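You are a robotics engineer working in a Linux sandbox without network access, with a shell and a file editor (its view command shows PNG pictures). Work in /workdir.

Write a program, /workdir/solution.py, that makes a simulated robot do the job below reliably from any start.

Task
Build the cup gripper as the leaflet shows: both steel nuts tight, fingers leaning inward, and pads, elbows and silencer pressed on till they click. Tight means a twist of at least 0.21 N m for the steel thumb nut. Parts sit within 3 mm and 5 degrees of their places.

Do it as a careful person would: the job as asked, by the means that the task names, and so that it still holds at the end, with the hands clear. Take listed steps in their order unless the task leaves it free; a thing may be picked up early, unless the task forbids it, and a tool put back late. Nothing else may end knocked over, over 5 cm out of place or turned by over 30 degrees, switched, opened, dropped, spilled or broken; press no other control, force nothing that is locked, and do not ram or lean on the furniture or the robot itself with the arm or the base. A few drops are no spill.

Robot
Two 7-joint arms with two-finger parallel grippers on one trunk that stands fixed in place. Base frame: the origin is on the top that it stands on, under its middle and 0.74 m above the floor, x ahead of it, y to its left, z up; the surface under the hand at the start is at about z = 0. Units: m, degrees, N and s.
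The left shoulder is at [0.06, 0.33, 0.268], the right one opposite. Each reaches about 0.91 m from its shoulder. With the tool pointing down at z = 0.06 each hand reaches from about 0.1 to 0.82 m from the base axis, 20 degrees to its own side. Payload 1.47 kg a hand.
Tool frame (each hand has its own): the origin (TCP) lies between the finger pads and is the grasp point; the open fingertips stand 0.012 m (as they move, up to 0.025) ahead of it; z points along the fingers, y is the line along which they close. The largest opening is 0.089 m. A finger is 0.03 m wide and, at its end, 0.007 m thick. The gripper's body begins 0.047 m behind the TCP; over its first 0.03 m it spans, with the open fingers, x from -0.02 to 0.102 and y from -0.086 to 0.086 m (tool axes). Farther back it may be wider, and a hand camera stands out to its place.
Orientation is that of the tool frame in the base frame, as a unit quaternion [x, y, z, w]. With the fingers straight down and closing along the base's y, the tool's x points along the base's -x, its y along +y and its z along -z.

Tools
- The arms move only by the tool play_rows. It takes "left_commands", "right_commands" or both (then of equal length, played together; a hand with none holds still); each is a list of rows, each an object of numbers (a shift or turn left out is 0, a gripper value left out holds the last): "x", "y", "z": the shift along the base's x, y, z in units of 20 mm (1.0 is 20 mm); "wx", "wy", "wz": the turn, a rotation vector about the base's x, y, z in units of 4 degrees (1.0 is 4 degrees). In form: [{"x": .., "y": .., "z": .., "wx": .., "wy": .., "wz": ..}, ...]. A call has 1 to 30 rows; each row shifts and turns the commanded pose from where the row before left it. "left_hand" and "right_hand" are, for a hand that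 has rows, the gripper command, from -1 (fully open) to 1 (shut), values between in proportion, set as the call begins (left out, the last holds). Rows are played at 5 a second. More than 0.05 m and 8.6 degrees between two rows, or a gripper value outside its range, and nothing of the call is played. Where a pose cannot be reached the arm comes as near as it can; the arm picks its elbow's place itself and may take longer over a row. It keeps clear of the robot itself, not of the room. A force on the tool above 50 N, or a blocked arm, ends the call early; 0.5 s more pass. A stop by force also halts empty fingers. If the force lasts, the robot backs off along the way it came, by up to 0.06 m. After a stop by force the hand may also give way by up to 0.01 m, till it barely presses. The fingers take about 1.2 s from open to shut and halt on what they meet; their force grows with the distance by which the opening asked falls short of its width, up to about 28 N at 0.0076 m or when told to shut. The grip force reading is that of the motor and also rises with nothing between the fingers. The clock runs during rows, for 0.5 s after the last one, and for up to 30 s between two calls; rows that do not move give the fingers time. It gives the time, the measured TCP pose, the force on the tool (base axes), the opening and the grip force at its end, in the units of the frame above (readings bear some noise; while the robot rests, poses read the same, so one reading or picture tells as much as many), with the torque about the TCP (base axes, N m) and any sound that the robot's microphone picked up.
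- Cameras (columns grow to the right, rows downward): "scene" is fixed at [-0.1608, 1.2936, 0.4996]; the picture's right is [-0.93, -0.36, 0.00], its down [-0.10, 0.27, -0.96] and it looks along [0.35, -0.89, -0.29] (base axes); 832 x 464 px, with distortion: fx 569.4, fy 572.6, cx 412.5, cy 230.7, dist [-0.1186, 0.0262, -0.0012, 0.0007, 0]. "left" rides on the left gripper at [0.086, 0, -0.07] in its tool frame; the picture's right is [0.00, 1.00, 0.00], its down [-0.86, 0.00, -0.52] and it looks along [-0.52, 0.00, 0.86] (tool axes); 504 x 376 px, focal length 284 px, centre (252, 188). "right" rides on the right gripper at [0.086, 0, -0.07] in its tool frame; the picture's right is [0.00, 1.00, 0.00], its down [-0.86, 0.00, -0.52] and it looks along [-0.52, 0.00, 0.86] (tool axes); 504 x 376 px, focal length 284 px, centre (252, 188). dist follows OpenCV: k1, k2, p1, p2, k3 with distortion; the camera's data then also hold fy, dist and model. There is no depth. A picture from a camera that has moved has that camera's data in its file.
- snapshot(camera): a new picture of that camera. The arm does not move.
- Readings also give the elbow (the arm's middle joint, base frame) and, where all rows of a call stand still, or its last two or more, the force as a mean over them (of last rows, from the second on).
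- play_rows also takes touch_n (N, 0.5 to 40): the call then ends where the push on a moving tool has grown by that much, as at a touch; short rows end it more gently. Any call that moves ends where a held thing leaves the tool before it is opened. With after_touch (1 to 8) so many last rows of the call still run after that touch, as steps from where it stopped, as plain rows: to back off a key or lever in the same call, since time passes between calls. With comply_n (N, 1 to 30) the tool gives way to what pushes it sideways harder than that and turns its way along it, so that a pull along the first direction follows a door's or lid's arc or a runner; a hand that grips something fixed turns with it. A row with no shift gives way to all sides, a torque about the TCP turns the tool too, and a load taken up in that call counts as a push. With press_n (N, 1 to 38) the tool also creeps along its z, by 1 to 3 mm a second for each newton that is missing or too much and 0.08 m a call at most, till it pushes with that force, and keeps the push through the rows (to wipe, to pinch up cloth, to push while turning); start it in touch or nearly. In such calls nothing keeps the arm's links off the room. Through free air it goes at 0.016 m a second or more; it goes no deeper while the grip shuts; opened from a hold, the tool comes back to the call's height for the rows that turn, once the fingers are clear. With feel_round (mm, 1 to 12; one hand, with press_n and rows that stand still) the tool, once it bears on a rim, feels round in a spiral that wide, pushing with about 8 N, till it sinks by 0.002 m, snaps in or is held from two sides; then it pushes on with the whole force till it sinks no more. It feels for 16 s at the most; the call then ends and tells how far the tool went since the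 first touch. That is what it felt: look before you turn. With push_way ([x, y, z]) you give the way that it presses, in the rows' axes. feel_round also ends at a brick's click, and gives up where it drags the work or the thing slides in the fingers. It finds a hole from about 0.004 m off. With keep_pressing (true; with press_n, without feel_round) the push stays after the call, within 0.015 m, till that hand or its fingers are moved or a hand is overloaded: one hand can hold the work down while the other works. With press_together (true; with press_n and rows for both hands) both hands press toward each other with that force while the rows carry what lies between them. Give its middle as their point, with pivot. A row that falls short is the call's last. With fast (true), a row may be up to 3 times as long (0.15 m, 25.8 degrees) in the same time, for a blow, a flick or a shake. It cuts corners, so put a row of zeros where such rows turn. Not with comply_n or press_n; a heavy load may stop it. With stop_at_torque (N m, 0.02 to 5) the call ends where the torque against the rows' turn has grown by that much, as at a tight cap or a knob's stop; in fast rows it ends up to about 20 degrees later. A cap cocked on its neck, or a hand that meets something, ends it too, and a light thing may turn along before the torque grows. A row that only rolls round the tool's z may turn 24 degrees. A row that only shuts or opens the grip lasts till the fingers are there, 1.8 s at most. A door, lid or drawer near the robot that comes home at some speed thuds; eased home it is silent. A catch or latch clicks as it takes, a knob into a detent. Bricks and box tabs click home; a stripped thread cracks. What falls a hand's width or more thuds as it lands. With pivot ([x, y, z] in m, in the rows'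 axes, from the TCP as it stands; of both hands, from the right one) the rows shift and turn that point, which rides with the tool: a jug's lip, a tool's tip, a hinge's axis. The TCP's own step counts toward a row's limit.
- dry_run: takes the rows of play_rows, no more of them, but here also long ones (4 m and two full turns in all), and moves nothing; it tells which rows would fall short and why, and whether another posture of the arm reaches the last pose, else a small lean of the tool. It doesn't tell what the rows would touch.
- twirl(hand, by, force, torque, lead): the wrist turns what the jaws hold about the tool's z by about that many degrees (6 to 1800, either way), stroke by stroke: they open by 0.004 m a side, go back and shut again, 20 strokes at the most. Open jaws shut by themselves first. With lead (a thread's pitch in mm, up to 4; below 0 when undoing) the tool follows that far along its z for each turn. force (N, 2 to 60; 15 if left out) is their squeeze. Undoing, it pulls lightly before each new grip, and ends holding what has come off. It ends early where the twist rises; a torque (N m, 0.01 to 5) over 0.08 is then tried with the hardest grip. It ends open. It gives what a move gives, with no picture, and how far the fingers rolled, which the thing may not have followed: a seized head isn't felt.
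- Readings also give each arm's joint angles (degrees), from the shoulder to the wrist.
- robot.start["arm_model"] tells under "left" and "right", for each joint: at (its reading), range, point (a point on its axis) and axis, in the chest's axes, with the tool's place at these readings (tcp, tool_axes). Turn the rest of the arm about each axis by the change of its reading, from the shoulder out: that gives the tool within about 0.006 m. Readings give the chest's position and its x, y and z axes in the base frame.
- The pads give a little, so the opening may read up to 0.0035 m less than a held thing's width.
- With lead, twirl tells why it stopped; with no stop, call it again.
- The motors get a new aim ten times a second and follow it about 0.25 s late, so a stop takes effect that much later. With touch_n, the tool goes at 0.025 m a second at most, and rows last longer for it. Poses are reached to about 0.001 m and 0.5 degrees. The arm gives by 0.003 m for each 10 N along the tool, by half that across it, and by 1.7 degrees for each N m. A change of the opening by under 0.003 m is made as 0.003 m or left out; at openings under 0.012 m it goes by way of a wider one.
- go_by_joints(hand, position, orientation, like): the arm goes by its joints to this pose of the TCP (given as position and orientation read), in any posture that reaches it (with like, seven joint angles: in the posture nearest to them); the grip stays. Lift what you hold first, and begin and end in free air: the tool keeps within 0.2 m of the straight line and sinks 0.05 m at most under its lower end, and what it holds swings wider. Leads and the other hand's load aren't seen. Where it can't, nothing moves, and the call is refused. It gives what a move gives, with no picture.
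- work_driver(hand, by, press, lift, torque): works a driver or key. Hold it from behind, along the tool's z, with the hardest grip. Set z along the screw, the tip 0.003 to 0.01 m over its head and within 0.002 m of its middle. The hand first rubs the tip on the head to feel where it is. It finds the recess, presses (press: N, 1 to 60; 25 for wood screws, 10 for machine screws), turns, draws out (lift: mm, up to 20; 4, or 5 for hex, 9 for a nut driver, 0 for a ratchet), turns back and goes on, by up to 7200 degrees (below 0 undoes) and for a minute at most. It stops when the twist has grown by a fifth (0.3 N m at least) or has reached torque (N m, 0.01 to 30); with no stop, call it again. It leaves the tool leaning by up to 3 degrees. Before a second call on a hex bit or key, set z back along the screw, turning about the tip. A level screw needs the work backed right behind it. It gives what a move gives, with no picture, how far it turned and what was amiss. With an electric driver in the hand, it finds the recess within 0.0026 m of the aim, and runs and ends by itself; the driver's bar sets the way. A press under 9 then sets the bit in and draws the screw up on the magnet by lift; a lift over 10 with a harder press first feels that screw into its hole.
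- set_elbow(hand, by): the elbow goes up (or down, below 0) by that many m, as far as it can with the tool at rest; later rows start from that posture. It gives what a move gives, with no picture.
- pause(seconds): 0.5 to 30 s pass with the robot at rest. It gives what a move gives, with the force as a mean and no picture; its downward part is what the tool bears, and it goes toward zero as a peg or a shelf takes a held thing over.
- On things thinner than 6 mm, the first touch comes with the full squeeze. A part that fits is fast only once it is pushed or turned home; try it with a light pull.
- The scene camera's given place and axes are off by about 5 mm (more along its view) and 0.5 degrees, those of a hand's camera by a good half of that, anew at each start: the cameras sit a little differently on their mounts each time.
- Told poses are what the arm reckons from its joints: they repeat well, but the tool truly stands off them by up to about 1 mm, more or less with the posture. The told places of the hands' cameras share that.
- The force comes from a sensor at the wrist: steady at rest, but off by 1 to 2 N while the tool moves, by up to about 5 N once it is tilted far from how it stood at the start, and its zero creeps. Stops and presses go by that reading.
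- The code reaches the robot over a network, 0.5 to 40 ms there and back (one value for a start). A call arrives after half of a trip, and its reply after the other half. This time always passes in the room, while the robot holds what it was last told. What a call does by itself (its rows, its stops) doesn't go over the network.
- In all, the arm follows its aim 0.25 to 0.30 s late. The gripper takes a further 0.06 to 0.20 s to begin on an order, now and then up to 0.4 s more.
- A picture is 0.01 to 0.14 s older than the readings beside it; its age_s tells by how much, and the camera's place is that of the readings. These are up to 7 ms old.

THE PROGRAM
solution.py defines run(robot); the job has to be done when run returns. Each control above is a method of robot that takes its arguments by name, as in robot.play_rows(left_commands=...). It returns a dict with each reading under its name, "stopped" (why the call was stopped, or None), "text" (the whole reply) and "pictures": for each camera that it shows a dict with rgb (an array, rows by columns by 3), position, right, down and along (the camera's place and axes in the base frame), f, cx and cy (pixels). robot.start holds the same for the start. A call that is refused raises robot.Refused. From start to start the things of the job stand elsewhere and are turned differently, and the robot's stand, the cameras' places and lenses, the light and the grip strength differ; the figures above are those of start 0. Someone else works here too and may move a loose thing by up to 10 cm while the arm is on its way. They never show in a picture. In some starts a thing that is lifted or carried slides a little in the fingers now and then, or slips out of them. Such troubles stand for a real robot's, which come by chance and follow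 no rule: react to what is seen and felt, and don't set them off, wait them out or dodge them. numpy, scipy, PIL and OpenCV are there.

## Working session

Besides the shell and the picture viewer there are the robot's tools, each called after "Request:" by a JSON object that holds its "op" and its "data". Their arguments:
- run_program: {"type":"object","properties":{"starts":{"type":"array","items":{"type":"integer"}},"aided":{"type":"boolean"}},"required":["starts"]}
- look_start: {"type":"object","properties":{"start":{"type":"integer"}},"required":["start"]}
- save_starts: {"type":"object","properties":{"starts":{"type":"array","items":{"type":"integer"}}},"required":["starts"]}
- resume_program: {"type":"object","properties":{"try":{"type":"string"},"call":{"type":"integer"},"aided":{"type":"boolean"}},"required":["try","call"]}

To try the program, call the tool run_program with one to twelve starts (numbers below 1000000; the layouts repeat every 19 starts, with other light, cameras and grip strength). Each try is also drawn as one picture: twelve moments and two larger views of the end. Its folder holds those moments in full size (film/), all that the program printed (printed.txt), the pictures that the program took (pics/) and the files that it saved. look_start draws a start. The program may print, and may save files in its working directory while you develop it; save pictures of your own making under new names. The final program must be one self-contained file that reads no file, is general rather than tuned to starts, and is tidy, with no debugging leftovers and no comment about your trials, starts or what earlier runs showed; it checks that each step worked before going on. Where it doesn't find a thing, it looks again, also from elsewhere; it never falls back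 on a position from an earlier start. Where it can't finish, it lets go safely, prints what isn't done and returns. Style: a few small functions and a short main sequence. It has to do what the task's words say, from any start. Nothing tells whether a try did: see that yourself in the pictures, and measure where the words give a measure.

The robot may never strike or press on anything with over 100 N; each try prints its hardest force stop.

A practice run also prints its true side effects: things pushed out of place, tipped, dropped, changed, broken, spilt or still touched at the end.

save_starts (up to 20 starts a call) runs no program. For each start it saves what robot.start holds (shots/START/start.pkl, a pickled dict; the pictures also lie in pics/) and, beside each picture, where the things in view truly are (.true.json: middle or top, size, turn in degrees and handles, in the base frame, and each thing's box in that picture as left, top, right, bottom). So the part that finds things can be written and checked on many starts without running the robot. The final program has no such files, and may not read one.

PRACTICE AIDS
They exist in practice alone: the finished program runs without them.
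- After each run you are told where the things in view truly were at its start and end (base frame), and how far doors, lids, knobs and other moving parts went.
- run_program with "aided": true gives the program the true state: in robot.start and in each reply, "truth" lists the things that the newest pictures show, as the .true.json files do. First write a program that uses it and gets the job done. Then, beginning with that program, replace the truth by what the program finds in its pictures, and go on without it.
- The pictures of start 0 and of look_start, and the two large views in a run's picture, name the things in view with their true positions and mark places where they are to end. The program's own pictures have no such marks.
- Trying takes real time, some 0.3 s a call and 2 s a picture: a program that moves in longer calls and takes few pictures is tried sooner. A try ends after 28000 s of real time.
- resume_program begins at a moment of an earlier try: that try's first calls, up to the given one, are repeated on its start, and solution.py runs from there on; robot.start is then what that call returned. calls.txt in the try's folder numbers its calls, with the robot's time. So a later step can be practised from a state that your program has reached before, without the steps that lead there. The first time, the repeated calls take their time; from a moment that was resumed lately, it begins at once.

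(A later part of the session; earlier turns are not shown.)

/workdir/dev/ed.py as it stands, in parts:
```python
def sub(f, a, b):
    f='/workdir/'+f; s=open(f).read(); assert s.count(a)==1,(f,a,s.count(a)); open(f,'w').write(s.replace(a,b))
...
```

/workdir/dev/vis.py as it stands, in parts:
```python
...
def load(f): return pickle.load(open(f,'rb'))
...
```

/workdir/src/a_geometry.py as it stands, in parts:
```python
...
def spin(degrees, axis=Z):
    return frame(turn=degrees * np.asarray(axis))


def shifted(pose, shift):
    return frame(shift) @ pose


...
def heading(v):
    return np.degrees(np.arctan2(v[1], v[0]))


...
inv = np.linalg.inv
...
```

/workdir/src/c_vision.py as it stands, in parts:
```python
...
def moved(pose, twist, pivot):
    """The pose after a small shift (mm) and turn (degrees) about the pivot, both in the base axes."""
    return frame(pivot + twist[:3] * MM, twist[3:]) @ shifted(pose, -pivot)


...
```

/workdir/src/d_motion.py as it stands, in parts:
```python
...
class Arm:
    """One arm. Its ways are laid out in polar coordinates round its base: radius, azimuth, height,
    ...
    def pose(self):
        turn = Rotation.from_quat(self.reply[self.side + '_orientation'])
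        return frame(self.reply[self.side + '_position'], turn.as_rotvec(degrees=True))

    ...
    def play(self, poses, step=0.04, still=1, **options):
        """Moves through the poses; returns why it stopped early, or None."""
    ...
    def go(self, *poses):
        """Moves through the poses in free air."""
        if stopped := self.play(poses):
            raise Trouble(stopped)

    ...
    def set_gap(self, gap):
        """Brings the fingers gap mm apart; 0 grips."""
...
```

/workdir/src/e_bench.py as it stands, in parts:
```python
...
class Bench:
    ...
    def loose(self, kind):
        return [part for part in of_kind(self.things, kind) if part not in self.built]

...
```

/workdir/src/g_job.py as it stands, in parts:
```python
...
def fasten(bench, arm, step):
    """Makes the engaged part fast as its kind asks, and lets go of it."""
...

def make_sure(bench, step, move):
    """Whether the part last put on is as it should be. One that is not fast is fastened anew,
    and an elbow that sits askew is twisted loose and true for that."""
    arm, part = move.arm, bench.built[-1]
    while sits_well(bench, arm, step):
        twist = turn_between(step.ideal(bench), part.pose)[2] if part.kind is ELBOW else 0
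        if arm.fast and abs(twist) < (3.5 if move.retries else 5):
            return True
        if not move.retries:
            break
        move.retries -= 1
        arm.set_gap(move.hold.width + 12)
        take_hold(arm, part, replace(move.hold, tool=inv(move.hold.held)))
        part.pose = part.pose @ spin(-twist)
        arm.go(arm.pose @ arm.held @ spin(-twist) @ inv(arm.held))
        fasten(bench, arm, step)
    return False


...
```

```bash
cd /workdir && for s in 133 135 139 128; do echo == $s; grep -A70 "FASTEN right elbow True" runs/042_start$s/log.txt | cut -c1-200 | head -48; done
```

```text
== 133
[1167.6 c472] FASTEN right elbow True
[1169.0 c473]     play_rows {'press_n': 9} pos [257.6 137.3  49.9] F [-1.9, 1.7, 6.4] open 0.0157 | 
[1170.4 c474]     play_rows {'press_n': 12} pos [257.6 137.4  49.8] F [-1.0, 2.5, 10.5] open 0.0157 | 
[1171.8 c475]     play_rows {'press_n': 15} pos [257.7 137.4  49.6] F [-4.5, 2.3, 14.2] open 0.0157 | 
[1173.2 c476]     play_rows {'press_n': 17} pos [257.6 137.8  48.5] F [-2.0, 3.0, 15.6] open 0.0157 | heard: snap
[1173.2 c476]   release [ 0.9 -0.   0.3] [ 28 -16  20 168  11  27  19] elbow
[1177.0 c480]   v71 housing 0.67 [-0.   0.1 -0.2] [-0.1  0.4  0.3] z -0.5
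[1177.0 c480]   sits True -7.4 True [([0.194, 0.233, 0.007], 171.0), ([0.253, 0.137, 0.03], -96.0)]
[1187.7 c489] FASTEN right elbow False
[1187.7 c489]   release [ 0.1  0.3 -0. ] [ 24 -16  23 168  14  28  35] elbow
[1190.8 c493]   v72 housing 0.68 [-0.1 -0.3  0.5] [ 0.  -0.3 -0.2] z -0.0
[1190.8 c493]   sits True -7.1 True [([0.194, 0.233, 0.007], 171.0), ([0.253, 0.137, 0.03], -96.0)]
[1201.1 c502] FASTEN right elbow False
[1201.1 c502]   release [0.1 0.4 0. ] [ 24 -16  24 168  13  28  36] elbow
[1204.5 c506]   v73 housing 0.64 [0.2 0.3 0. ] [-0.  -0.2  0. ] z -0.0
[1204.5 c506]   sits True -6.3 True [([0.194, 0.233, 0.007], 171.0), ([0.253, 0.137, 0.03], -96.0)]
[1204.5 c506]   done False right elbow 0.54 [ 0.1  0.1 -0.6] yaw -6.3
== 135
[1008.2 c408] FASTEN right elbow True
[1009.6 c409]     play_rows {'press_n': 9} pos [ 257.  -363.7   50.5] F [-2.9, 0.4, 7.7] open 0.0159 | 
[1011.0 c410]     play_rows {'press_n': 12} pos [ 257.  -363.6   50.4] F [-3.4, 0.7, 12.7] open 0.0159 | 
[1012.4 c411]     play_rows {'press_n': 15} pos [ 257.1 -363.6   50.2] F [-4.7, 1.2, 15.9] open 0.0159 | 
[1013.8 c412]     play_rows {'press_n': 17} pos [ 257.3 -363.8   49.7] F [-3.3, 0.5, 16.1] open 0.0159 | 
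[1015.2 c413]     play_rows {'press_n': 19} pos [ 257.4 -363.4   47.6] F [-2.3, 4.0, 16.6] open 0.0159 | heard: snap
[1015.2 c413]   release [ 0.7  0.6 -2.1] [ 11 -41 -37 181 -38  39  20] elbow
[1019.1 c417]   v53 housing 0.56 [ 0.  -0.   0.1] [-0.  -0.1  0. ] z 0.8
[1019.1 c417]   sits True -6.9 True [([0.117, -0.195, 0.007], -42.0), ([0.253, -0.363, 0.03], -98.0)]
[1029.5 c426] FASTEN right elbow False
[1029.5 c426]   release [ 0.1  0.  -0. ] [ 14 -42 -40 181 -41  41  15] elbow
[1032.7 c430]   v54 housing 0.63 [-0.1  0.3 -0.2] [-0.   0.1  0.1] z 0.6
[1032.7 c430]   sits True -7.2 True [([0.117, -0.195, 0.007], -42.0), ([0.253, -0.363, 0.03], -98.0)]
[1043.3 c439] FASTEN right elbow False
[1043.3 c439]   release [-0.1 -0.   0.1] [ 14 -42 -39 181 -40  41  15] elbow
[1046.7 c443]   v55 housing 0.60 [ 0.2  0.  -0.1] [ 0.  0. -0.] z 0.5
[1046.7 c443]   sits True -7.5 True [([0.117, -0.195, 0.007], -42.0), ([0.253, -0.363, 0.03], -98.0)]
[1046.7 c443]   done False right elbow 0.53 [-0.2  0.2 -0.6] yaw -7.5
== 139
[1163.1 c469] FASTEN right elbow True
[1164.5 c470]     play_rows {'press_n': 9} pos [206.7  36.4  50.6] F [-1.7, 1.6, 8.3] open 0.0158 | 
[1165.8 c471]     play_rows {'press_n': 12} pos [206.8  36.4  50.6] F [-2.1, 2.5, 10.9] open 0.0158 | 
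[1167.2 c472]     play_rows {'press_n': 15} pos [206.6  36.3  50.5] F [-0.8, 4.8, 15.7] open 0.0158 | 
[1168.6 c473]     play_rows {'press_n': 17} pos [206.3  36.9  49.9] F [-1.1, 3.8, 15.1] open 0.0158 | heard: snap
[1168.6 c473]   release [ 0.4 -0.1  0.1] [ 45  -6  20 158   4  27  68] elbow
[1172.3 c477]   v71 housing 0.57 [-0.3  0.1 -0.5] [-0.   0.4 -0. ] z 0.3
[1172.3 c477]   sits True 7.9 True [([0.203, 0.037, 0.03], -83.0), ([0.229, 0.23, 0.007], -107.0)]
[1182.5 c486]     play_rows {} pos [206.8  37.1  49.7] F [0.7, -0.3, 0.6] open 0.0158 | heard: pop
[1182.5 c486] FASTEN right elbow False
[1183.8 c487]     play_rows {'press_n': 9} pos [206.9  36.7  49.8] F [-1.3, 3.1, 8.8] open 0.0158 | heard: snap
[1183.8 c487]   release [ 0.  -0.2  0. ] [ 45  -6  19 158   4  28  60] elbow
[1187.3 c491]   v72 housing 0.52 [-0.1 -0.   0.1] [ 0.  -0.1 -0. ] z 0.4
[1187.3 c491]   sits True -1.1 True [([0.203, 0.037, 0.03], -91.0), ([0.229, 0.23, 0.007], -107.0)]
[1187.3 c491]   done True right elbow 0.58 [ 0.2  0.1 -0.1] yaw -1.1
[1187.3 c491] ===== left elbow
[1187.3 c495] move elbow [228.8 229.4   7.3] left stage [ 315.3 -117.     7.8] up=False w28 pitch 35 skew 0 cost 21.5 pick [193.4 -28.2  30.4 -70.9 -33.1 -11.4] place [528.9 -59.7  30.2 130.5  26.6  2
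[1197.1 c499]   v73 confirm elbow True 0.71 [-0.   0.4  0. ] [ 0.   0.  -0.2]
[1206.2 c506]   picked True opening 28.1 [ 35 -61 -73 181 -32  51 -88] elbow
[1221.5 c514]     play_rows {'touch_n': 2} pos [ 326.4 -126.9   30.2] F [0.8, -0.9, 0.4] open 0.0281 | stopped in row 2 (left hand): the force on the tool changed by as much as was asked; the commande
[1221.5 c514]   release [-0.4 -0.3  0.1] [ 96  55 -39  83   7  76 132] elbow
[1238.2 c522] move elbow [ 330.  -118.     7.1] right stage [ 332.  -114.5    0. ] up=True w25 pitch 55 skew 0 cost 8.7 pick [352.7  35.8  28.1 124.9  45.1  31.5] place [355.   35.3  31.  -54.5  28.5 
[1248.3 c527]   v74 confirm elbow True 0.74 [ 0.1 -0.5  0. ] [0.  0.  0.7]
[1257.4 c534]   picked True opening 24.5 [  37   30  -22  115   36   91 -166] elbow
[1271.9 c542]     play_rows {'touch_n': 2} pos [ 350.  -124.9   31.1] F [1.6, -0.5, 1.5] open 0.0245 | stopped in row 2 (right hand): the force on the tool changed by as much as was asked; the command
[1271.9 c542]   release [ 0.7 -0.1  0.7] [ 69  29 -48 128  44  72   9] elbow
[1284.2 c550] move elbow [ 330.  -118.    14.2] right FINAL w16 pitch -0 skew 0 cost 3.0 pick [347.   38.4  33.   21.6   0.    0. ] place [486.   72.5  49.4 -72.8  -0.   -0.1] 0s 2 dry
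[1294.7 c555]   v75 confirm elbow True 0.69 [ 0.5  0.  -0. ] [0.  0.  1.3]
[1303.8 c562]   picked True opening 15.8 [ 40  -7  -2 153   0  34 -23] elbow
[1308.0 c564]   v76 load 0.67 [-0.  -0.  -0.2] [ 0. -0.  0.]
[1308.0 c564]   v76 housing 0.56 [-0.1 -0.   0. ] [-0.1 -0.3  0. ] z 0.4
[1308.0 c564]   seat [206.3 133.3  16.1] parent 0.56
[1314.4 c569]     play_rows {'touch_n': 4} pos [206.  133.3  50.5] F [1.4, -0.2, 1.2] open 0.0158 | stopped in row 5 (right hand): the force on the tool changed by as much as was asked; the commanded 
[1314.4 c569]   is_on True [-0.   0.1  1.4]
[1314.4 c569] FASTEN left elbow True
[1315.8 c570]     play_rows {'press_n': 9} pos [206.3 133.6  50.3] F [0.0, -4.7, 9.4] open 0.0158 | 
[1317.1 c571]     play_rows {'press_n': 12} pos [206.3 133.6  50.3] F [-0.7, -4.8, 12.6] open 0.0158 | 
[1318.5 c572]     play_rows {'press_n': 15} pos [206.3 133.5  50.2] F [-1.3, -5.0, 16.0] open 0.0158 | 
[1319.8 c573]     play_rows {'press_n': 17} pos [206.2 133.5  50.1] F [-0.2, -5.4, 17.6] open 0.0158 | 
[1321.2 c574]     play_rows {'press_n': 19} pos [206.3 133.2  49.2] F [-0.5, -4.3, 18.8] open 0.0158 | heard: snap
[1321.2 c574]   release [0.4 0.2 0.1] [ 65  19   7 126  -5  35  81] elbow
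[1324.9 c578]   v77 housing 0.65 [0.2 0.4 0.4] [ 0.  -0.   0.1] z 0.8
[1324.9 c578]   sits True -6.1 True [([0.203, 0.037, 0.03], -91.0), ([0.203, 0.134, 0.03], -96.0)]
[1335.1 c587]     play_rows {} pos [206.3 133.8  49.2] F [1.0, 0.1, 0.7] open 0.0158 | heard: pop
[1335.1 c587] FASTEN left elbow False
[1336.5 c588]     play_rows {'press_n': 9} pos [206.4 133.8  49. ] F [-0.3, -4.6, 9.5] open 0.0158 | 
[1337.8 c589]     play_rows {'press_n': 12} pos [206.4 133.8  49. ] F [-0.8, -4.7, 13.0] open 0.0158 | 
[1339.2 c590]     play_rows {'press_n': 15} pos [206.4 133.8  49. ] F [-1.2, -5.5, 15.2] open 0.0158 | heard: snap
== 128
[1169.3 c464] FASTEN right elbow True
[1170.6 c465]     play_rows {'press_n': 9} pos [ 255.3 -160.2   49.8] F [-3.1, -2.8, 9.3] open 0.0159 | 
[1172.0 c466]     play_rows {'press_n': 12} pos [ 255.2 -160.3   49.7] F [-3.5, -1.8, 13.1] open 0.0159 | 
[1173.3 c467]     play_rows {'press_n': 15} pos [ 255.3 -160.3   49.6] F [-3.8, -2.0, 13.4] open 0.0159 | 
[1174.7 c468]     play_rows {'press_n': 17} pos [ 254.8 -160.4   48.6] F [-3.0, -3.1, 16.1] open 0.0159 | heard: snap
[1174.7 c468]   release [-0.1  0.1 -0.5] [ 48 -20  -9 172  -7  27  52] elbow
[1178.3 c472]   v69 housing 0.61 [ 0.1 -0.3 -0.2] [ 0.   0.3 -0.2] z 0.5
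[1178.3 c472]   sits True -7.1 True [([0.331, 0.096, 0.007], -120.0), ([0.253, -0.161, 0.03], -96.0)]
[1188.3 c481]     play_rows {} pos [ 255.2 -160.3   49.3] F [0.0, -0.4, -0.2] open 0.0159 | heard: pop
[1188.3 c481] FASTEN right elbow False
[1189.7 c482]     play_rows {'press_n': 9} pos [ 255.4 -160.3   49.4] F [-2.0, -2.9, 6.1] open 0.0159 | heard: snap
[1189.7 c482]   release [-0.1 -0.1 -0. ] [ 49 -19 -10 171  -7  28  46] elbow
[1193.3 c486]   v70 housing 0.60 [-0.4  0.5  0.1] [-0.   0.2  0.2] z 0.7
[1193.3 c486]   sits True 1.5 True [([0.331, 0.096, 0.007], -120.0), ([0.252, -0.161, 0.03], -89.0)]
[1193.3 c486]   done True right elbow 0.44 [-0.9 -0.  -1.1] yaw 1.5
[1193.3 c486] ===== left elbow
[1193.3 c488] move elbow [330.5  95.7   7.3] right stage [419.5  59.2   7.8] up=False w25 pitch -0 skew 0 cost 13.7 pick [503.4  58.2  26.4 -80.3   0.    0. ] place [521.7  45.3  26.2  55.5   0.    0.
[1203.5 c492]   v71 confirm elbow True 0.58 [-0.5  1.1 -0.3] [-0.   0.   0.4]
[1212.3 c499]   picked True opening 24.4 [ 58  19   1 120   0  40  80] elbow
[1225.7 c507]     play_rows {'touch_n': 2} pos [427.5  40.7  26.1] F [-0.5, -0.4, -0.1] open 0.0244 | stopped in row 2 (right hand): the force on the tool changed by as much as was asked; the commande
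[1225.7 c507]   release [ 0.5 -0.  -0.1] [ 29  28  17 116 -13  37 -46] elbow
[1229.0 c512] move elbow [426.   46.    7.1] right stage [424.   42.5   0. ] up=True w25 pitch 55 skew 0 cost 8.6 pick [515.2  44.2  28.1  56.5  45.9 -30.3] place [516.2  47.9  31.  112.9 -32.2 -13.6]
[1238.3 c516]   v72 confirm elbow True 0.56 [ 0.2  0.2 -0. ] [ 0.  -0.  -0.2]
[1247.5 c523]   picked True opening 24.4 [ -30   43   63  131   50   21 -126] elbow
[1260.3 c530]     play_rows {'touch_n': 2} pos [406.6  53.   32.2] F [-0.4, -0.5, 0.3] open 0.0244 | stopped in row 2 (right hand): the force on the tool changed by as much as was asked; the commanded
[1260.3 c530]   release [0.1 0.1 1.3] [ 72  27 -15 122 -52  36 -58] elbow
[1273.3 c538] move elbow [426.   46.   14.2] left FINAL w16 pitch -0 skew 0 cost 3.0 pick [463.8 -38.3  33.  -81.7   0.    0. ] place [439.7 -63.6  49.7  63.7   0.    0. ] 0s 2 dry
[1283.6 c543]   v73 confirm elbow True 0.68 [-0.5 -0.2 -0.1] [ 0.  -0.   0.7]
[1292.5 c550]   picked True opening 15.9 [ 46  12  -8 129   3  39 -83] elbow
[1297.9 c552]   v74 load 0.65 [-0.   0.  -0.1] [ 0.  0. -1.]
[1297.9 c552]   v74 housing 0.43 [ 0.3 -1.3 -0.1] [-0.  -0.4  0.1] z 0.6
[1297.9 c552]   seat [255.8 -65.1  16.2] parent 0.43
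[1304.3 c557]     play_rows {'touch_n': 4} pos [255.3 -65.9  50.3] F [0.1, 1.6, 0.9] open 0.0159 | stopped in row 5 (left hand): the force on the tool changed by as much as was asked; the commanded po
[1304.3 c557]   is_on True [-0.2 -0.7  0.9]
[1304.3 c557] FASTEN left elbow True
[1305.7 c558]     play_rows {'press_n': 9} pos [255.4 -66.   50.1] F [-1.4, 5.3, 9.4] open 0.0159 | 
[1307.0 c559]     play_rows {'press_n': 12} pos [255.5 -65.9  50.1] F [-2.3, 5.6, 13.1] open 0.0159 | 
[1308.3 c560]     play_rows {'press_n': 15} pos [255.5 -65.8  50. ] F [-2.5, 5.0, 14.2] open 0.0159 | 
[1309.7 c561]     play_rows {'press_n': 17} pos [255.3 -65.2  49. ] F [-1.3, 4.9, 15.9] open 0.0159 | heard: snap
[1309.7 c561]   release [-0.1 -0.2 -0.4] [ 69  12  -5 135   1  32  68] elbow
[1313.3 c565]   v75 housing 0.74 [-0.2 -0.1 -0.2] [ 0.   0.1 -0.2] z 0.4
[1313.3 c565]   sits True 5.2 True [([0.252, -0.065, 0.03], -85.0), ([0.253, -0.161, 0.03], -89.0)]
[1323.4 c574]     play_rows {} pos [255.6 -65.4  48.4] F [0.2, 1.2, -0.1] open 0.0159 | heard: pop
[1323.4 c574] FASTEN left elbow False
[1324.8 c575]     play_rows {'press_n': 9} pos [255.7 -65.5  48.4] F [-1.7, 5.6, 9.3] open 0.0159 | heard: snap
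[1324.8 c575]   release [-0.2 -0.2 -0.1] [ 67  13  -4 135   1  32  63] elbow
[1328.4 c579]   v76 housing 0.63 [0.2 0.  0.1] [ 0.  -0.2  0.1] z 0.4
[1328.4 c579]   sits True -0.5 True [([0.252, -0.065, 0.03], -90.0), ([0.253, -0.161, 0.03], -89.0)]
```

```bash
cd /workdir && sed -n '478,494p' runs/042_start133/calls.txt | cut -c1-400; for s in 133 135; do grep -c . runs/042_start$s/calls.txt; done; grep -B1 -A14 -E "FASTEN (silencer|left pad) True" runs/042_start139/log.txt | cut -c1-170
```

```text
478 1175.8 s play_rows
479 1177.0 s play_rows
480 1177.0 s snapshot
481 1178.1 s play_rows
482 1178.9 s play_rows
483 1180.1 s play_rows
484 1181.7 s play_rows
485 1183.3 s play_rows
486 1184.5 s play_rows
487 1185.9 s play_rows
488 1186.7 s play_rows
489 1187.7 s play_rows
490 1188.9 s play_rows
491 1189.7 s play_rows
492 1190.8 s play_rows
493 1190.9 s snapshot
494 1192.0 s play_rows
511
447
[1012.4 c373]   is_on True [ 0.3 -0.8  1.2]
[1012.4 c373] FASTEN silencer True
[1012.4 c373]   release [ 0.3 -0.8  1.2] [ 58 -15   2 166   1  29  58] elbow
[1015.6 c377]   v65 housing 0.57 [ 0.4 -0.1 -0.1] [ 0. -0.  0.] z -0.2
[1015.6 c377]   sits True 180.0 False []
[1025.8 c386] FASTEN silencer False
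[1027.2 c387]     play_rows {'press_n': 9} pos [207.2  84.4  55.2] F [-1.0, 2.1, 6.5] open 0.0202 | 
[1028.5 c388]     play_rows {'press_n': 12} pos [207.3  84.4  55.1] F [-3.4, 2.9, 13.8] open 0.0202 | 
[1029.9 c389]     play_rows {'press_n': 15} pos [207.2  84.4  55. ] F [-1.0, 4.8, 16.1] open 0.0202 | 
[1031.3 c390]     play_rows {'press_n': 17} pos [206.8  84.9  54.2] F [-1.7, 3.3, 15.5] open 0.0202 | heard: snap
[1031.3 c390]   release [-0.1  0.3 -1.1] [ 57 -14   3 166   2  29  57] elbow
[1035.0 c394]   v66 housing 0.57 [-0.  -0.1  0.5] [ 0.  -0.3 -0.1] z 0.3
[1035.0 c394]   sits True -180.0 True []
[1035.0 c394]   done True silencer 0.65 [ 0.3  0.1 -0.1] 
[1035.0 c394] ===== right elbow
[1035.0 c396] move elbow [296.4 268.9   7.2] left stage [379.   61.3   7.8] up=False w25 pitch -0 skew 0 cost 14.4 pick [244.9 -13.2  26.4 -98.2   0.   -0. ] place [406.8
--
[1511.3 c704]   is_on True [ 0.7 -0.5  1.3]
[1511.3 c704] FASTEN left pad True
[1513.2 c706]   release [-0.8 -0.1  3.1] [ 50  10  17 120  -4  51  10] elbow
[1516.5 c710]   v90 housing 0.51 [0. 1. 0.] [-0.  0. -0.] z -0.1
[1516.5 c710]   sits True -120.0 False []
[1526.6 c719] FASTEN left pad False
[1528.0 c720]     play_rows {'press_n': 9} pos [257.3 120.  145.3] F [0.2, -3.6, 9.8] open 0.0216 | 
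[1529.3 c721]     play_rows {'press_n': 12} pos [257.4 120.  145.2] F [0.2, -4.0, 12.7] open 0.0216 | 
[1530.7 c722]     play_rows {'press_n': 15} pos [257.5 120.  145.1] F [-0.5, -3.8, 15.9] open 0.0216 | 
[1532.0 c723]     play_rows {'press_n': 17} pos [257.3 119.5 144.3] F [-0.1, -4.0, 15.4] open 0.0216 | heard: snap
[1534.0 c725]   release [ 0.7  0.4 -1.1] [ 49  10  18 120  -4  50  10] elbow
[1537.7 c729]   v91 housing 0.41 [-1.5 -0.  -0.1] [0.  0.  0.7] z -0.2
[1537.7 c729]   sits True -120.0 True []
[1537.7 c729]   done True left pad 0.21 [ 0.4 -0.5  0.6] 
```

```bash
cd /workdir && cat src/a_geometry.py src/b_parts.py src/c_vision.py src/d_motion.py > solution.py && cat >> solution.py <<'EOF'


def run(robot):
    side = 'right' if robot.start['right_opening'] < 0.02 else 'left'
    arm = Arm.__new__(Arm); arm.robot, arm.side, arm.reply, arm.fast = robot, side, robot.start, True
    def show(tag):
        r = arm.reply; print(tag, np.round(arm.pose[:3, 3] * 1000, 1), round(heading(arm.pose[:3, 0]), 1), r[side + '_opening'], r[side + '_grip_force'], r[side + '_wrist_force'], r[side + '_moment'], r['stopped'], re.findall('heard.*', r['text']), truth())
    def truth():
        t = robot.snapshot(camera=side).get('truth') or []
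        return [(x['name'][:5], x['yaw']) for x in t if 'elbow' in x['name'] and x['centre'][2] > 0.02 or 'cover' in x['name']]
    arm.play([], still=2); show('start')
    for k in range(13):
        arm.play([moved(arm.pose, np.r_[0, 0, 0, 0, 0, 1.5], arm.pose[:3, 3])], still=1); show('turn')
    top = arm.pose
    arm.set_gap(28); arm.go(shifted(arm.pose, 0.045 * Z)); show('up')
EOF
sed -n '420,428p' runs/042_start135/calls.txt
```

```text
420 1022.1 s play_rows
421 1023.7 s play_rows
422 1025.1 s play_rows
423 1026.5 s play_rows
424 1027.7 s play_rows
425 1028.5 s play_rows
426 1029.5 s play_rows
427 1030.7 s play_rows
428 1031.5 s play_rows
```

Request:
{"op": "resume_program", "data": {"try": "042_start133", "call": 488, "aided": true}}

```text
start 133: the program ran to its end; ended at 1205 s after 32 calls; force stops 0; side effects: none; picture: runs/043_start133/film.png
truly, at the start (base frame, m): wedge piston middle [0.397, 0.438, 0.024], turned -155.0 degrees; sliding jaw middle [0.162, 0.008, 0.021], turned 101.0 degrees; cup finger middle [0.395, -0.035, 0.038], turned 47.0 degrees; sliding jaw middle [0.445, -0.237, 0.021], turned 122.0 degrees; cup finger middle [0.15, 0.24, 0.038], turned 120.0 degrees; guide cover middle [0.391, 0.18, 0.006], turned 91.0 degrees; finger pad middle [0.45, -0.155, 0.013], turned -9.0 degrees; finger pad middle [0.07, -0.155, 0.013], turned 40.0 degrees; steel thumb nut middle [0.286, -0.097, 0.011], turned 131.0 degrees; air elbow middle [0.194, 0.233, 0.007], turned 171.0 degrees; steel thumb nut middle [0.354, -0.102, 0.011], turned -20.0 degrees; air elbow middle [0.483, 0.407, 0.007], turned -142.0 degrees; air silencer middle [0.308, 0.433, 0.01], turned -114.0 degrees; cavity half middle [0.437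, 0.586, 0.044], turned -90.0 degrees; cavity half middle [0.342, 0.586, 0.044], turned -90.0 degrees; cavity half middle [0.437, 0.662, 0.044], turned 90.0 degrees
truly, at the end (base frame, m): wedge piston middle [0.307, 0.185, 0.03], turned 101.0 degrees; sliding jaw middle [0.307, 0.225, 0.045], turned 90.0 degrees; cup finger middle [0.395, -0.035, 0.038], turned 47.0 degrees; sliding jaw middle [0.307, 0.145, 0.045], turned -90.0 degrees; cup finger middle [0.15, 0.24, 0.038], turned 120.0 degrees; guide cover middle [0.307, 0.184, 0.042], turned 90.0 degrees; finger pad middle [0.45, -0.155, 0.013], turned -9.0 degrees; finger pad middle [0.07, -0.155, 0.013], turned 40.0 degrees; air elbow middle [0.194, 0.233, 0.007], turned 171.0 degrees; steel thumb nut middle [0.307, 0.085, 0.058], turned -27.0 degrees; air elbow middle [0.253, 0.137, 0.03], turned -89.0 degrees; air silencer middle [0.257, 0.185, 0.034], turned -35.0 degrees; gripper housing middle [0.288, 0.185, 0.032], turned -90.0 degrees; gripper leaflet middle [0.592, 0.116, 0.133], turned -89.0 degrees
start [257.4 138.   48.4] -7.0 0.0159 27.8 [-0.3, 0.0, -0.4] [0.04, 0.01, 0.02] None [] [('guide', 90.0), ('air e', -96.0)]
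turn [257.4 138.   48.4] -5.7 0.0159 28.1 [-0.1, 0.3, 0.0] [0.0, -0.01, -0.06] None [] [('guide', 90.0), ('air e', -96.0)]
turn [257.4 138.   48.4] -4.2 0.0159 28.1 [-0.3, -0.2, -0.2] [0.05, -0.02, -0.09] None [] [('guide', 90.0), ('air e', -96.0)]
turn [257.4 138.   48.4] -2.7 0.0159 27.4 [-0.3, -0.2, -0.2] [0.02, -0.01, -0.07] None [] [('guide', 90.0), ('air e', -96.0)]
turn [257.3 138.   48.4] -1.4 0.0159 27.3 [0.1, -0.4, -0.3] [0.0, 0.01, -0.01] None [] [('guide', 90.0), ('air e', -96.0)]
turn [257.3 138.   48.4] 0.1 0.0159 27.7 [-0.2, -0.1, 0.1] [0.05, 0.01, 0.01] None [] [('guide', 90.0), ('air e', -96.0)]
turn [257.3 138.   48.4] 1.7 0.0159 27.7 [-0.1, -0.2, 0.0] [0.02, 0.03, -0.05] None [] [('guide', 90.0), ('air e', -96.0)]
turn [257.3 138.   48.4] 3.1 0.0157 27.5 [-0.3, 0.0, -0.2] [-0.01, -0.01, -0.03] None [] [('guide', 90.0), ('air e', -96.0)]
turn [257.3 138.   48.4] 4.7 0.0157 27.5 [0.0, 0.1, 0.0] [0.02, -0.01, -0.05] None [] [('guide', 90.0), ('air e', -96.0)]
turn [257.3 138.   48.4] 6.4 0.0157 27.6 [-0.1, -0.2, -0.5] [0.02, 0.0, 0.03] None ['heard: pop'] [('guide', 90.0), ('air e', -95.0)]
turn [257.3 138.   48.3] 8.1 0.0157 27.7 [-0.2, -0.2, -0.4] [0.03, -0.01, 0.02] None [] [('guide', 90.0), ('air e', -93.0)]
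turn [257.3 138.   48.3] 9.4 0.0157 27.5 [-0.1, -0.4, -0.3] [0.06, 0.0, 0.02] None [] [('guide', 90.0), ('air e', -92.0)]
turn [257.3 138.   48.3] 10.9 0.0157 27.6 [0.0, -0.2, -0.2] [0.02, 0.0, 0.02] None [] [('guide', 90.0), ('air e', -90.0)]
turn [257.3 138.   48.3] 12.5 0.0157 27.9 [-0.1, -0.1, -0.2] [0.01, 0.01, 0.03] None [] [('guide', 90.0), ('air e', -89.0)]
up [256.6 137.6  92.9] 12.5 0.0281 0.0 [-0.2, -0.4, -0.4] [0.05, -0.01, 0.02] None [] [('guide', 90.0), ('air e', -89.0)]
```

```bash
cd /workdir && python - <<'EOF'
exec(open('/workdir/dev/ed.py').read())
sub('src/g_job.py', '''        part.pose = part.pose @ spin(-twist)
        arm.go(arm.pose @ arm.held @ spin(-twist) @ inv(arm.held))
        fasten(bench, arm, step)
''', '''        untwist(arm, twist)
        fasten(bench, arm, step)
''')
sub('src/g_job.py', '''def make_sure(bench, step, move):
''', '''def untwist(arm, twist):
    """Turns the part in the fingers back bit by bit; they slip on it till it has popped loose."""
    for _ in range(16):
        if abs(twist) > 0.8:
            angle = -1.5 * np.sign(twist)
            arm.go(arm.pose @ arm.held @ spin(angle) @ inv(arm.held))
            if not arm.fast:
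                arm.load.pose, twist = arm.load.pose @ spin(angle), twist + angle


def make_sure(bench, step, move):
''')
EOF
./build.sh dev askew; rm -f runs/042_*/v*.pkl
```

```text
1843 solution.py
```

Request:
{"op": "run_program", "data": {"starts": [133,135,139,128], "aided": true}}

```text
start 133: the program ran to its end; ended at 2149 s after 1005 calls; force stops 0; side effects: none; picture: runs/044_start133/film.png
truly, at the start (base frame, m): wedge piston middle [0.397, 0.438, 0.024], turned -155.0 degrees; sliding jaw middle [0.162, 0.008, 0.021], turned 101.0 degrees; cup finger middle [0.395, -0.035, 0.038], turned 47.0 degrees; sliding jaw middle [0.445, -0.237, 0.021], turned 122.0 degrees; cup finger middle [0.15, 0.24, 0.038], turned 120.0 degrees; guide cover middle [0.391, 0.18, 0.006], turned 91.0 degrees; finger pad middle [0.45, -0.155, 0.013], turned -9.0 degrees; finger pad middle [0.07, -0.155, 0.013], turned 40.0 degrees; steel thumb nut middle [0.286, -0.097, 0.011], turned 131.0 degrees; air elbow middle [0.194, 0.233, 0.007], turned 171.0 degrees; steel thumb nut middle [0.354, -0.102, 0.011], turned -20.0 degrees; air elbow middle [0.483, 0.407, 0.007], turned -142.0 degrees; air silencer middle [0.308, 0.433, 0.01], turned -114.0 degrees; cavity half middle [0.437, 0.586, 0.044], turned -90.0 degrees; cavity half middle [0.342, 0.586, 0.044], turned -90.0 degrees; cavity half middle [0.437, 0.662, 0.044], turned 90.0 degrees
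truly, at the end (base frame, m): wedge piston middle [0.307, 0.185, 0.03], turned 117.0 degrees; sliding jaw middle [0.307, 0.223, 0.045], turned 90.0 degrees; cup finger middle [0.307, 0.142, 0.092], turned -91.0 degrees; sliding jaw middle [0.307, 0.145, 0.045], turned -90.0 degrees; cup finger middle [0.307, 0.226, 0.092], turned 89.0 degrees; guide cover middle [0.307, 0.185, 0.042], turned 90.0 degrees; finger pad middle [0.307, 0.151, 0.125], turned 64.0 degrees; finger pad middle [0.307, 0.217, 0.125], turned 106.0 degrees; steel thumb nut middle [0.307, 0.285, 0.058], turned 173.0 degrees; air elbow middle [0.253, 0.233, 0.03], turned -88.0 degrees; steel thumb nut middle [0.307, 0.085, 0.058], turned -32.0 degrees; air elbow middle [0.253, 0.137, 0.03], turned -90.0 degrees; air silencer middle [0.257, 0.185, 0.034], turned 68.0 degrees; cavity half middle [0.342, 0.586, 0.044], turned -90.0 degrees; cavity half middle [0.342, 0.662, 0.044], turned 90.0 degrees; cavity half middle [0.437, 0.586, 0.044], turned -90.0 degrees
left jaw: stopped in row 10 (right hand): the held thing left the tool; the commanded pose is now the measured one
silencer: stopped in row 30 (left hand): the held thing left the tool; the commanded pose is now the measured one
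silencer: the silencer is not where it was
silencer: the silencer is not where it was
The gripper is built.

start 135: the program ran to its end; ended at 1420 s after 684 calls; force stops 0; side effects: none; picture: runs/044_start135/film.png
truly, at the start (base frame, m): wedge piston middle [0.317, -0.025, 0.024], turned 110.0 degrees; sliding jaw middle [0.319, -0.76, 0.021], turned -14.0 degrees; cup finger middle [0.44, -0.57, 0.038], turned 93.0 degrees; sliding jaw middle [0.103, -0.55, 0.021], turned -139.0 degrees; cup finger middle [0.243, -0.573, 0.038], turned 72.0 degrees; guide cover middle [0.406, -0.255, 0.006], turned -80.0 degrees; finger pad middle [0.138, -0.671, 0.013], turned -157.0 degrees; finger pad middle [0.376, -0.626, 0.013], turned 67.0 degrees; steel thumb nut middle [0.189, -0.289, 0.011], turned -146.0 degrees; steel thumb nut middle [0.13, -0.479, 0.011], turned 18.0 degrees; air elbow middle [0.456, -0.085, 0.007], turned -97.0 degrees; air silencer middle [0.183, -0.132, 0.01], turned 100.0 degrees; cavity half middle [0.342, 0.086, 0.044], turned -90.0 degrees; cavity half middle [0.437, 0.086, 0.044], turned -90.0 degrees; cavity half middle [0.342, 0.162, 0.044], turned 90.0 degrees; cavity half middle [0.437, 0.162, 0.044], turned 90.0 degrees
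truly, at the end (base frame, m): wedge piston middle [0.307, -0.316, 0.03], turned -9.0 degrees; sliding jaw middle [0.308, -0.275, 0.045], turned 90.0 degrees; cup finger middle [0.308, -0.359, 0.092], turned -90.0 degrees; sliding jaw middle [0.308, -0.356, 0.045], turned -90.0 degrees; cup finger middle [0.308, -0.273, 0.092], turned 90.0 degrees; guide cover middle [0.307, -0.316, 0.042], turned -90.0 degrees; finger pad middle [0.308, -0.281, 0.125], turned 13.0 degrees; finger pad middle [0.308, -0.35, 0.125], turned -144.0 degrees; steel thumb nut middle [0.308, -0.216, 0.058], turned 145.0 degrees; air elbow middle [0.254, -0.268, 0.03], turned -89.0 degrees; steel thumb nut middle [0.307, -0.416, 0.058], turned 82.0 degrees; air elbow middle [0.253, -0.364, 0.03], turned -91.0 degrees; air silencer middle [0.257, -0.316, 0.034], turned 31.0 degrees; core pin middle [0.407, 0.375, 0.072], turned -90.0 degrees; core pin middle [0.407, 0.325, 0.072], turned -90.0 degrees; mould base middle [0.282, 0.35, 0.082], turned -90.0 degrees
The gripper is built.

start 139: the program ran to its end; ended at 1552 s after 735 calls; force stops 0; side effects: none; picture: runs/044_start139/film.png
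truly, at the start (base frame, m): wedge piston middle [0.244, 0.387, 0.024], turned 170.0 degrees; sliding jaw middle [0.177, -0.116, 0.021], turned -91.0 degrees; cup finger middle [0.123, -0.032, 0.038], turned 176.0 degrees; sliding jaw middle [0.234, -0.236, 0.021], turned 4.0 degrees; cup finger middle [0.081, -0.105, 0.038], turned -142.0 degrees; guide cover middle [0.371, 0.083, 0.006], turned 76.0 degrees; finger pad middle [0.426, -0.064, 0.013], turned -24.0 degrees; finger pad middle [0.369, -0.221, 0.013], turned -57.0 degrees; steel thumb nut middle [0.354, -0.118, 0.011], turned -79.0 degrees; air elbow middle [0.296, 0.269, 0.007], turned 151.0 degrees; steel thumb nut middle [0.249, -0.122, 0.011], turned -113.0 degrees; air elbow middle [0.229, 0.23, 0.007], turned -107.0 degrees; air silencer middle [0.091, 0.181, 0.01], turned -85.0 degrees; cavity half middle [0.387, 0.487, 0.044], turned -90.0 degrees; cavity half middle [0.292, 0.487, 0.044], turned -90.0 degrees; gripper leaflet middle [0.57, 0.124, 0.133], turned -87.0 degrees
truly, at the end (base frame, m): wedge piston middle [0.257, 0.085, 0.03], turned 125.0 degrees; sliding jaw middle [0.257, 0.045, 0.045], turned -90.0 degrees; cup finger middle [0.257, 0.128, 0.092], turned 90.0 degrees; sliding jaw middle [0.257, 0.126, 0.045], turned 90.0 degrees; cup finger middle [0.256, 0.042, 0.092], turned -90.0 degrees; guide cover middle [0.257, 0.085, 0.042], turned 90.0 degrees; finger pad middle [0.256, 0.051, 0.125], turned -22.0 degrees; finger pad middle [0.257, 0.12, 0.125], turned -13.0 degrees; steel thumb nut middle [0.257, 0.185, 0.058], turned -54.0 degrees; air elbow middle [0.203, 0.037, 0.03], turned -90.0 degrees; steel thumb nut middle [0.257, -0.015, 0.058], turned -136.0 degrees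; air elbow middle [0.203, 0.133, 0.03], turned -90.0 degrees; air silencer middle [0.207, 0.085, 0.034], turned -85.0 degrees; cavity half middle [0.292, 0.562, 0.044], turned 90.0 degrees; guide bush middle [0.357, 0.675, 0.05], turned -90.0 degrees; core pin middle [0.357, 0.725, 0.072], turned -90.0 degrees
right jaw: the jaw is not where it was
The gripper is built.

start 128: the program ran to its end; ended at 1487 s after 717 calls; force stops 0; side effects: none; picture: runs/044_start128/film.png
truly, at the start (base frame, m): wedge piston middle [0.184, -0.036, 0.024], turned -117.0 degrees; sliding jaw middle [0.302, 0.037, 0.021], turned -170.0 degrees; cup finger middle [0.464, -0.5, 0.038], turned -46.0 degrees; sliding jaw middle [0.456, -0.159, 0.021], turned 31.0 degrees; cup finger middle [0.326, -0.363, 0.038], turned -53.0 degrees; guide cover middle [0.426, 0.075, 0.006], turned -107.0 degrees; finger pad middle [0.374, -0.165, 0.013], turned -134.0 degrees; finger pad middle [0.465, -0.407, 0.013], turned 166.0 degrees; steel thumb nut middle [0.464, -0.256, 0.011], turned 106.0 degrees; air elbow middle [0.331, 0.096, 0.007], turned -120.0 degrees; steel thumb nut middle [0.182, -0.176, 0.011], turned 37.0 degrees; air elbow middle [0.174, 0.062, 0.007], turned 137.0 degrees; air silencer middle [0.142, 0.173, 0.01], turned 94.0 degrees; gripper leaflet middle [0.621, -0.194, 0.133], turned -91.0 degrees; cavity half middle [0.437, 0.287, 0.044], turned -90.0 degrees; cavity half middle [0.342, 0.287, 0.044], turned -90.0 degrees
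truly, at the end (base frame, m): wedge piston middle [0.307, -0.115, 0.03], turned -117.0 degrees; sliding jaw middle [0.307, -0.075, 0.045], turned 90.0 degrees; cup finger middle [0.307, -0.157, 0.092], turned -90.0 degrees; sliding jaw middle [0.307, -0.155, 0.045], turned -90.0 degrees; cup finger middle [0.307, -0.072, 0.092], turned 90.0 degrees; guide cover middle [0.308, -0.114, 0.042], turned -90.0 degrees; finger pad middle [0.307, -0.081, 0.125], turned -66.0 degrees; finger pad middle [0.307, -0.148, 0.125], turned -148.0 degrees; steel thumb nut middle [0.307, -0.215, 0.058], turned 107.0 degrees; air elbow middle [0.253, -0.067, 0.03], turned -89.0 degrees; steel thumb nut middle [0.307, -0.015, 0.058], turned -15.0 degrees; air elbow middle [0.253, -0.163, 0.03], turned -91.0 degrees; air silencer middle [0.257, -0.115, 0.034], turned -159.0 degrees; core pin middle [0.407, 0.575, 0.072], turned -90.0 degrees; core pin middle [0.407, 0.525, 0.072], turned -90.0 degrees; mould base middle [0.282, 0.55, 0.082], turned -90.0 degrees
right nut: the fingers missed the nut
The gripper is built.
```

```bash
cd /workdir && grep -E "done|FASTEN|sits|pop" runs/044_start133/log.txt | cut -c1-150; grep -A40 "===== left finger" runs/044_start133/log.txt | cut -c1-190; grep -A45 "===== left pad" runs/044_start133/log.txt | cut -c1-190
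```

```text
[ 153.2 c69] FASTEN piston True
[ 156.3 c73]   sits True 165.0 True []
[ 156.3 c73]   done True piston 0.49 [ 0.  -0.2  0.5] 
[ 203.5 c97] FASTEN right jaw True
[ 208.6 c103]   sits True -0.0 True []
[ 208.6 c103]   done True right jaw 0.59 [0.2 0.3 0.7] yaw -0.0
[ 399.7 c191] FASTEN left jaw True
[ 405.1 c197]   sits True -0.5 True []
[ 405.1 c197]   done True left jaw 0.58 [ 0.  -0.   0.3] yaw -0.5
[ 433.6 c219] FASTEN cover True
[ 437.2 c223]   sits True -0.2 True []
[ 437.2 c223]   done True cover 0.70 [-0.1 -0.5  0.4] yaw -0.2
[ 475.6 c247] FASTEN right nut True
[ 642.7 c255]   sits True -120.0 False []
[ 652.6 c263] FASTEN right nut False
[ 681.8 c268]   sits True -120.0 True []
[ 681.8 c268]   done True right nut 0.43 [ 0.2 -0.3 -1.4] 
[ 725.9 c292] FASTEN left nut True
[ 885.7 c300]   sits True -180.0 True []
[ 885.7 c300]   done True left nut 0.35 [-0.5  0.2 -1.5] 
[1480.8 c579] FASTEN silencer True
[1484.2 c583]   sits True -179.9 False []
[1493.3 c591] FASTEN silencer False
[1504.1 c600]   sits True -179.9 True []
[1504.1 c600]   done True silencer 0.72 [ 0.5  0.  -0.2] 
[1636.0 c673] FASTEN right elbow True
[1645.4 c681]   sits True -7.1 True [([0.194, 0.233, 0.007], 171.0), ([0.253, 0.138, 0.03], -97.0)]
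[1662.8 c697]     play_rows {} pos [256.3 138.   48.7] F [0.5, -0.1, -0.1] open 0.0157 | heard: pop
[1666.8 c701] FASTEN right elbow False
[1672.0 c706]   sits True 0.0 True [([0.194, 0.233, 0.007], 171.0), ([0.253, 0.137, 0.03], -90.0)]
[1672.0 c706]   done True right elbow 0.64 [ 0.2  0.  -0.4] yaw 0.0
[1828.9 c786] FASTEN left elbow True
[1839.4 c795]   sits True 3.7 True [([0.253, 0.233, 0.03], -86.0), ([0.253, 0.137, 0.03], -90.0)]
[1856.9 c811]     play_rows {} pos [256.3 233.4  49.8] F [-0.3, 1.8, 0.7] open 0.0159 | heard: pop
[1857.8 c812] FASTEN left elbow False
[1863.0 c817]   sits True 1.8 True [([0.253, 0.233, 0.03], -88.0), ([0.253, 0.137, 0.03], -90.0)]
[1863.0 c817]   done True left elbow 0.59 [ 0.2 -0.2 -0. ] yaw 1.8
[1908.0 c841] FASTEN right finger True
[1913.4 c847]   sits True -0.2 True []
[1913.4 c847]   done True right finger 0.52 [-0.  -0.9  0.7] yaw -0.2
[1978.3 c892] FASTEN left finger True
[1983.7 c898]   sits True -0.8 True []
[1983.7 c898]   done True left finger 0.65 [ 0.4 -2.4  1.1] yaw -0.8
[2021.2 c921] FASTEN right pad True
[2032.8 c931]   sits True -105.0 True []
[2032.8 c931]   done True right pad 0.54 [0.1 1.4 2.1] 
[2114.4 c979] FASTEN left pad True
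[2119.7 c985]   sits True 150.0 False []
[2129.0 c993] FASTEN left pad False
[2137.8 c1001]   sits True 150.0 True []
[2137.8 c1001]   done True left pad 0.64 [ 2.5 -1.2  2.9] 
[1913.4 c847] ===== left finger
[1913.4 c849] move finger [148.6 239.8  37.8] left stage [200.7  10.8   0. ] up=True w22 pitch -35 skew 0 cost 5.3 pick [136.7 -46.5  67.  -12.6   7.6  34.2] place [358.7 -65.1  67.1  35.1 -
[1921.3 c853]   v138 confirm finger True 0.55 [1.5 1.5 0.1] [ 0.   0.  -6.7]
[1932.3 c860]   picked True opening 21.9 [ 39 -26  18 162   0  77 -13] elbow
[1945.6 c867]     play_rows {'touch_n': 2} pos [210.8   4.4  67.7] F [0.4, 0.0, 0.5] open 0.0219 | stopped in row 2 (left hand): the force on the tool changed by as much as was asked; the co
[1945.6 c867]   release [-0.1 -0.3  0.5] [ 37  20  20 123   9  70  22] elbow
[1949.0 c872] move finger [202.   10.   37.9] left FINAL w22 pitch -0 skew 0 cost 0.2 pick [353.7 -65.6  63.   35.6  -0.    0. ] place [268.5 -23.3 117.3 -67.1  -0.    0. ] 0s 2 dry
[1954.9 c876]   v139 confirm finger True 0.57 [ 1.  -0.6 -0.5] [ 0.1  0.1 -0. ]
[1965.8 c883]   picked True opening 21.9 [ 40 -12  26 150   8  40  29] elbow
[1970.6 c885]   v140 load 0.55 [0.  0.  3.3] [-0.  0.  0.]
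[1970.6 c885]   v140 housing 0.85 [ 0.1 -1.5 -0. ] [ 0. -0.  0.] z -0.0
[1970.6 c885]   seat [306.6 228.8  54.4] parent 0.51
[1976.5 c890]     play_rows {'touch_n': 4} pos [307.4 222.5 131.7] F [0.2, 0.2, 0.3] open 0.0219 | stopped in row 3 (left hand): the force on the tool changed by as much as was asked; the co
[1976.5 c891]   v141 load 0.55 [ 0.  0. -0.] [0. 0. 0.]
[1976.5 c891]   is_on False [ 0.8 -0.3 10.8]
[1978.3 c892]     play_rows {'press_n': 9} pos [306.8 223.2 120.8] F [0.0, 0.2, 0.6] open 0.0219 | 
[1978.3 c892]   is_on True [ 0.1  0.5 -0.1]
[1978.3 c892] FASTEN left finger True
[1980.3 c894]   release [-0.  -0.1  0.5] [ 34 -32 -11 165  -8  47 -61] elbow
[1983.7 c898]   v142 housing 0.79 [-0.6  0.5  0. ] [ 0.  0. -0.] z 0.0
[1983.7 c898]   sits True -0.8 True []
[1983.7 c898]   done True left finger 0.65 [ 0.4 -2.4  1.1] yaw -0.8
[1983.7 c898] ===== right pad
[1991.6 c902] move pad [ 450.2 -154.7   12.1] right FINAL w22 pitch -0 skew 0 cost 1.0 pick [427.8  24.2  33.1 -24.7   0.    0. ] place [539.7  62.8 145.6  12.1   0.   -0. ] 0s 2 dry
[2001.1 c907]   v143 confirm pad True 0.38 [ 0.1 -0.1  0.4] [-0. -0. -0.]
[2010.1 c914]   picked True opening 19.7 [ 26   7  -2 137   0  37  24] elbow
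[2014.4 c916]   v144 load 0.48 [ 0.   0.  -0.3] [-0.  0.  0.]
[2014.4 c916]   v144 housing 0.78 [0.2 0.6 0.7] [ 0.   0.1 -0.1] z 0.7
[2014.4 c916]   seat [306.8 151.3 113.1] parent 0.71
[2021.2 c921]     play_rows {'touch_n': 4} pos [306.9 151.4 146.2] F [0.8, 0.4, 1.7] open 0.0216 | stopped in row 7 (right hand): the force on the tool changed by as much as was asked; the c
[2021.2 c921]   is_on True [0.1 0.2 1. ]
[2021.2 c921] FASTEN right pad True
[2022.6 c922]     play_rows {'press_n': 9} pos [307.3 152.7 146.1] F [-0.6, -0.4, 8.5] open 0.0216 | 
[2024.0 c923]     play_rows {'press_n': 12} pos [307.5 153.7 146.2] F [-0.9, -0.3, 12.2] open 0.0216 | 
[2025.4 c924]     play_rows {'press_n': 15} pos [307.4 154.5 145.6] F [-0.6, 0.1, 14.8] open 0.0216 | 
[2026.8 c925]     play_rows {'press_n': 17} pos [307.5 154.9 144.5] F [-0.9, -0.1, 16.4] open 0.0216 | heard: snap
[2029.0 c927]   release [ 0.7  0.1 -0.8] [ 48  18  16 109  -6  52  -7] elbow
[2032.8 c931]   v145 housing 0.79 [ 0.7 -0.2 -0.1] [ 0.  -0.  -0.1] z 0.6
[2032.8 c931]   sits True -105.0 True []
[2032.8 c931]   done True right pad 0.54 [0.1 1.4 2.1] 
[2032.8 c931] ===== left pad
[2032.8 c931] ===== left pad
[2032.8 c933] move pad [  69.6 -155.8   12.2] right stage [ 234. -160.    0.] up=True w22 pitch -35 skew 0 cost 5.4 pick [175.8  85.5  37.3 -71.   33.1  11.4] place [247.5  44.1  37.1 -14.1 
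[2046.4 c938]   v146 confirm pad True 0.47 [1.2 0.7 0.5] [-0.  0.  0.]
[2055.4 c945]   picked True opening 20.0 [ 45 -24  14 167  30  67  22] elbow
[2068.5 c952]     play_rows {'touch_n': 2} pos [ 237.3 -157.7   37.5] F [1.0, 0.8, 1.3] open 0.02 | stopped in row 2 (right hand): the force on the tool changed by as much as was asked; the 
[2068.5 c952]   release [-0.4  0.4  0.8] [ 32   8   7 144   5  62   6] elbow
[2081.5 c960] move pad [ 234. -160.   12.] left FINAL w22 pitch -0 skew 0 cost 1.1 pick [520.  -70.4  33.   -4.6   0.    0. ] place [272.5 -24.6 146.7  -6.3  -0.    0.1] 0s 2 dry
[2093.8 c965]   v147 confirm pad True 0.50 [ 0.4 -0.4  0.3] [ 0.  0. -0.]
[2102.7 c972]   picked True opening 20.0 [ 57  22  14 116  -8  43   1] elbow
[2107.5 c974]   v148 load 0.39 [-0.  -0.  -0.2] [ 0. -0.  0.]
[2107.5 c974]   v148 housing 0.47 [-1.2 -1.4 -0.8] [-0.  -0.1  0. ] z -0.2
[2107.5 c974]   seat [307.1 216.6 112.8] parent 0.55
[2114.4 c979]     play_rows {'touch_n': 4} pos [307.7 216.5 147.4] F [-0.1, 0.1, 0.7] open 0.0216 | stopped in row 7 (left hand): the force on the tool changed by as much as was asked; the c
[2114.4 c979]   is_on True [ 0.4 -0.2  1.1]
[2114.4 c979] FASTEN left pad True
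[2116.3 c981]   release [-0.1 -0.   2.1] [ 29 -35  -5 162  -3  53  -4] elbow
[2119.7 c985]   v149 housing 0.45 [ 0.2 -0.2 -0. ] [ 0. -0. -0.] z -0.2
[2119.7 c985]   sits True 150.0 False []
[2129.0 c993] FASTEN left pad False
[2130.4 c994]     play_rows {'press_n': 9} pos [308.6 215.9 146.8] F [-1.9, 0.6, 9.5] open 0.0216 | 
[2131.8 c995]     play_rows {'press_n': 12} pos [309.  215.6 146.5] F [-2.1, 0.6, 11.3] open 0.0216 | 
[2133.2 c996]     play_rows {'press_n': 15} pos [308.7 215.4 145.6] F [-2.5, 1.2, 13.6] open 0.0216 | heard: snap
[2134.4 c997]     play_rows {'touch_n': 4} pos [307.7 216.8 145.7] F [-0.2, -0.3, 0.1] open 0.0216 | stopped in row 2 (left hand): the force on the tool changed by as much as was asked; the 
[2134.4 c997]   release [ 0.7 -0.1 -1.3] [ 29 -36  -4 163  -3  52  -3] elbow
[2137.8 c1001]   v150 housing 0.46 [0.2 0.  0. ] [ 0.  0. -0.] z -0.2
[2137.8 c1001]   sits True 150.0 True []
[2137.8 c1001]   done True left pad 0.64 [ 2.5 -1.2  2.9] 
```

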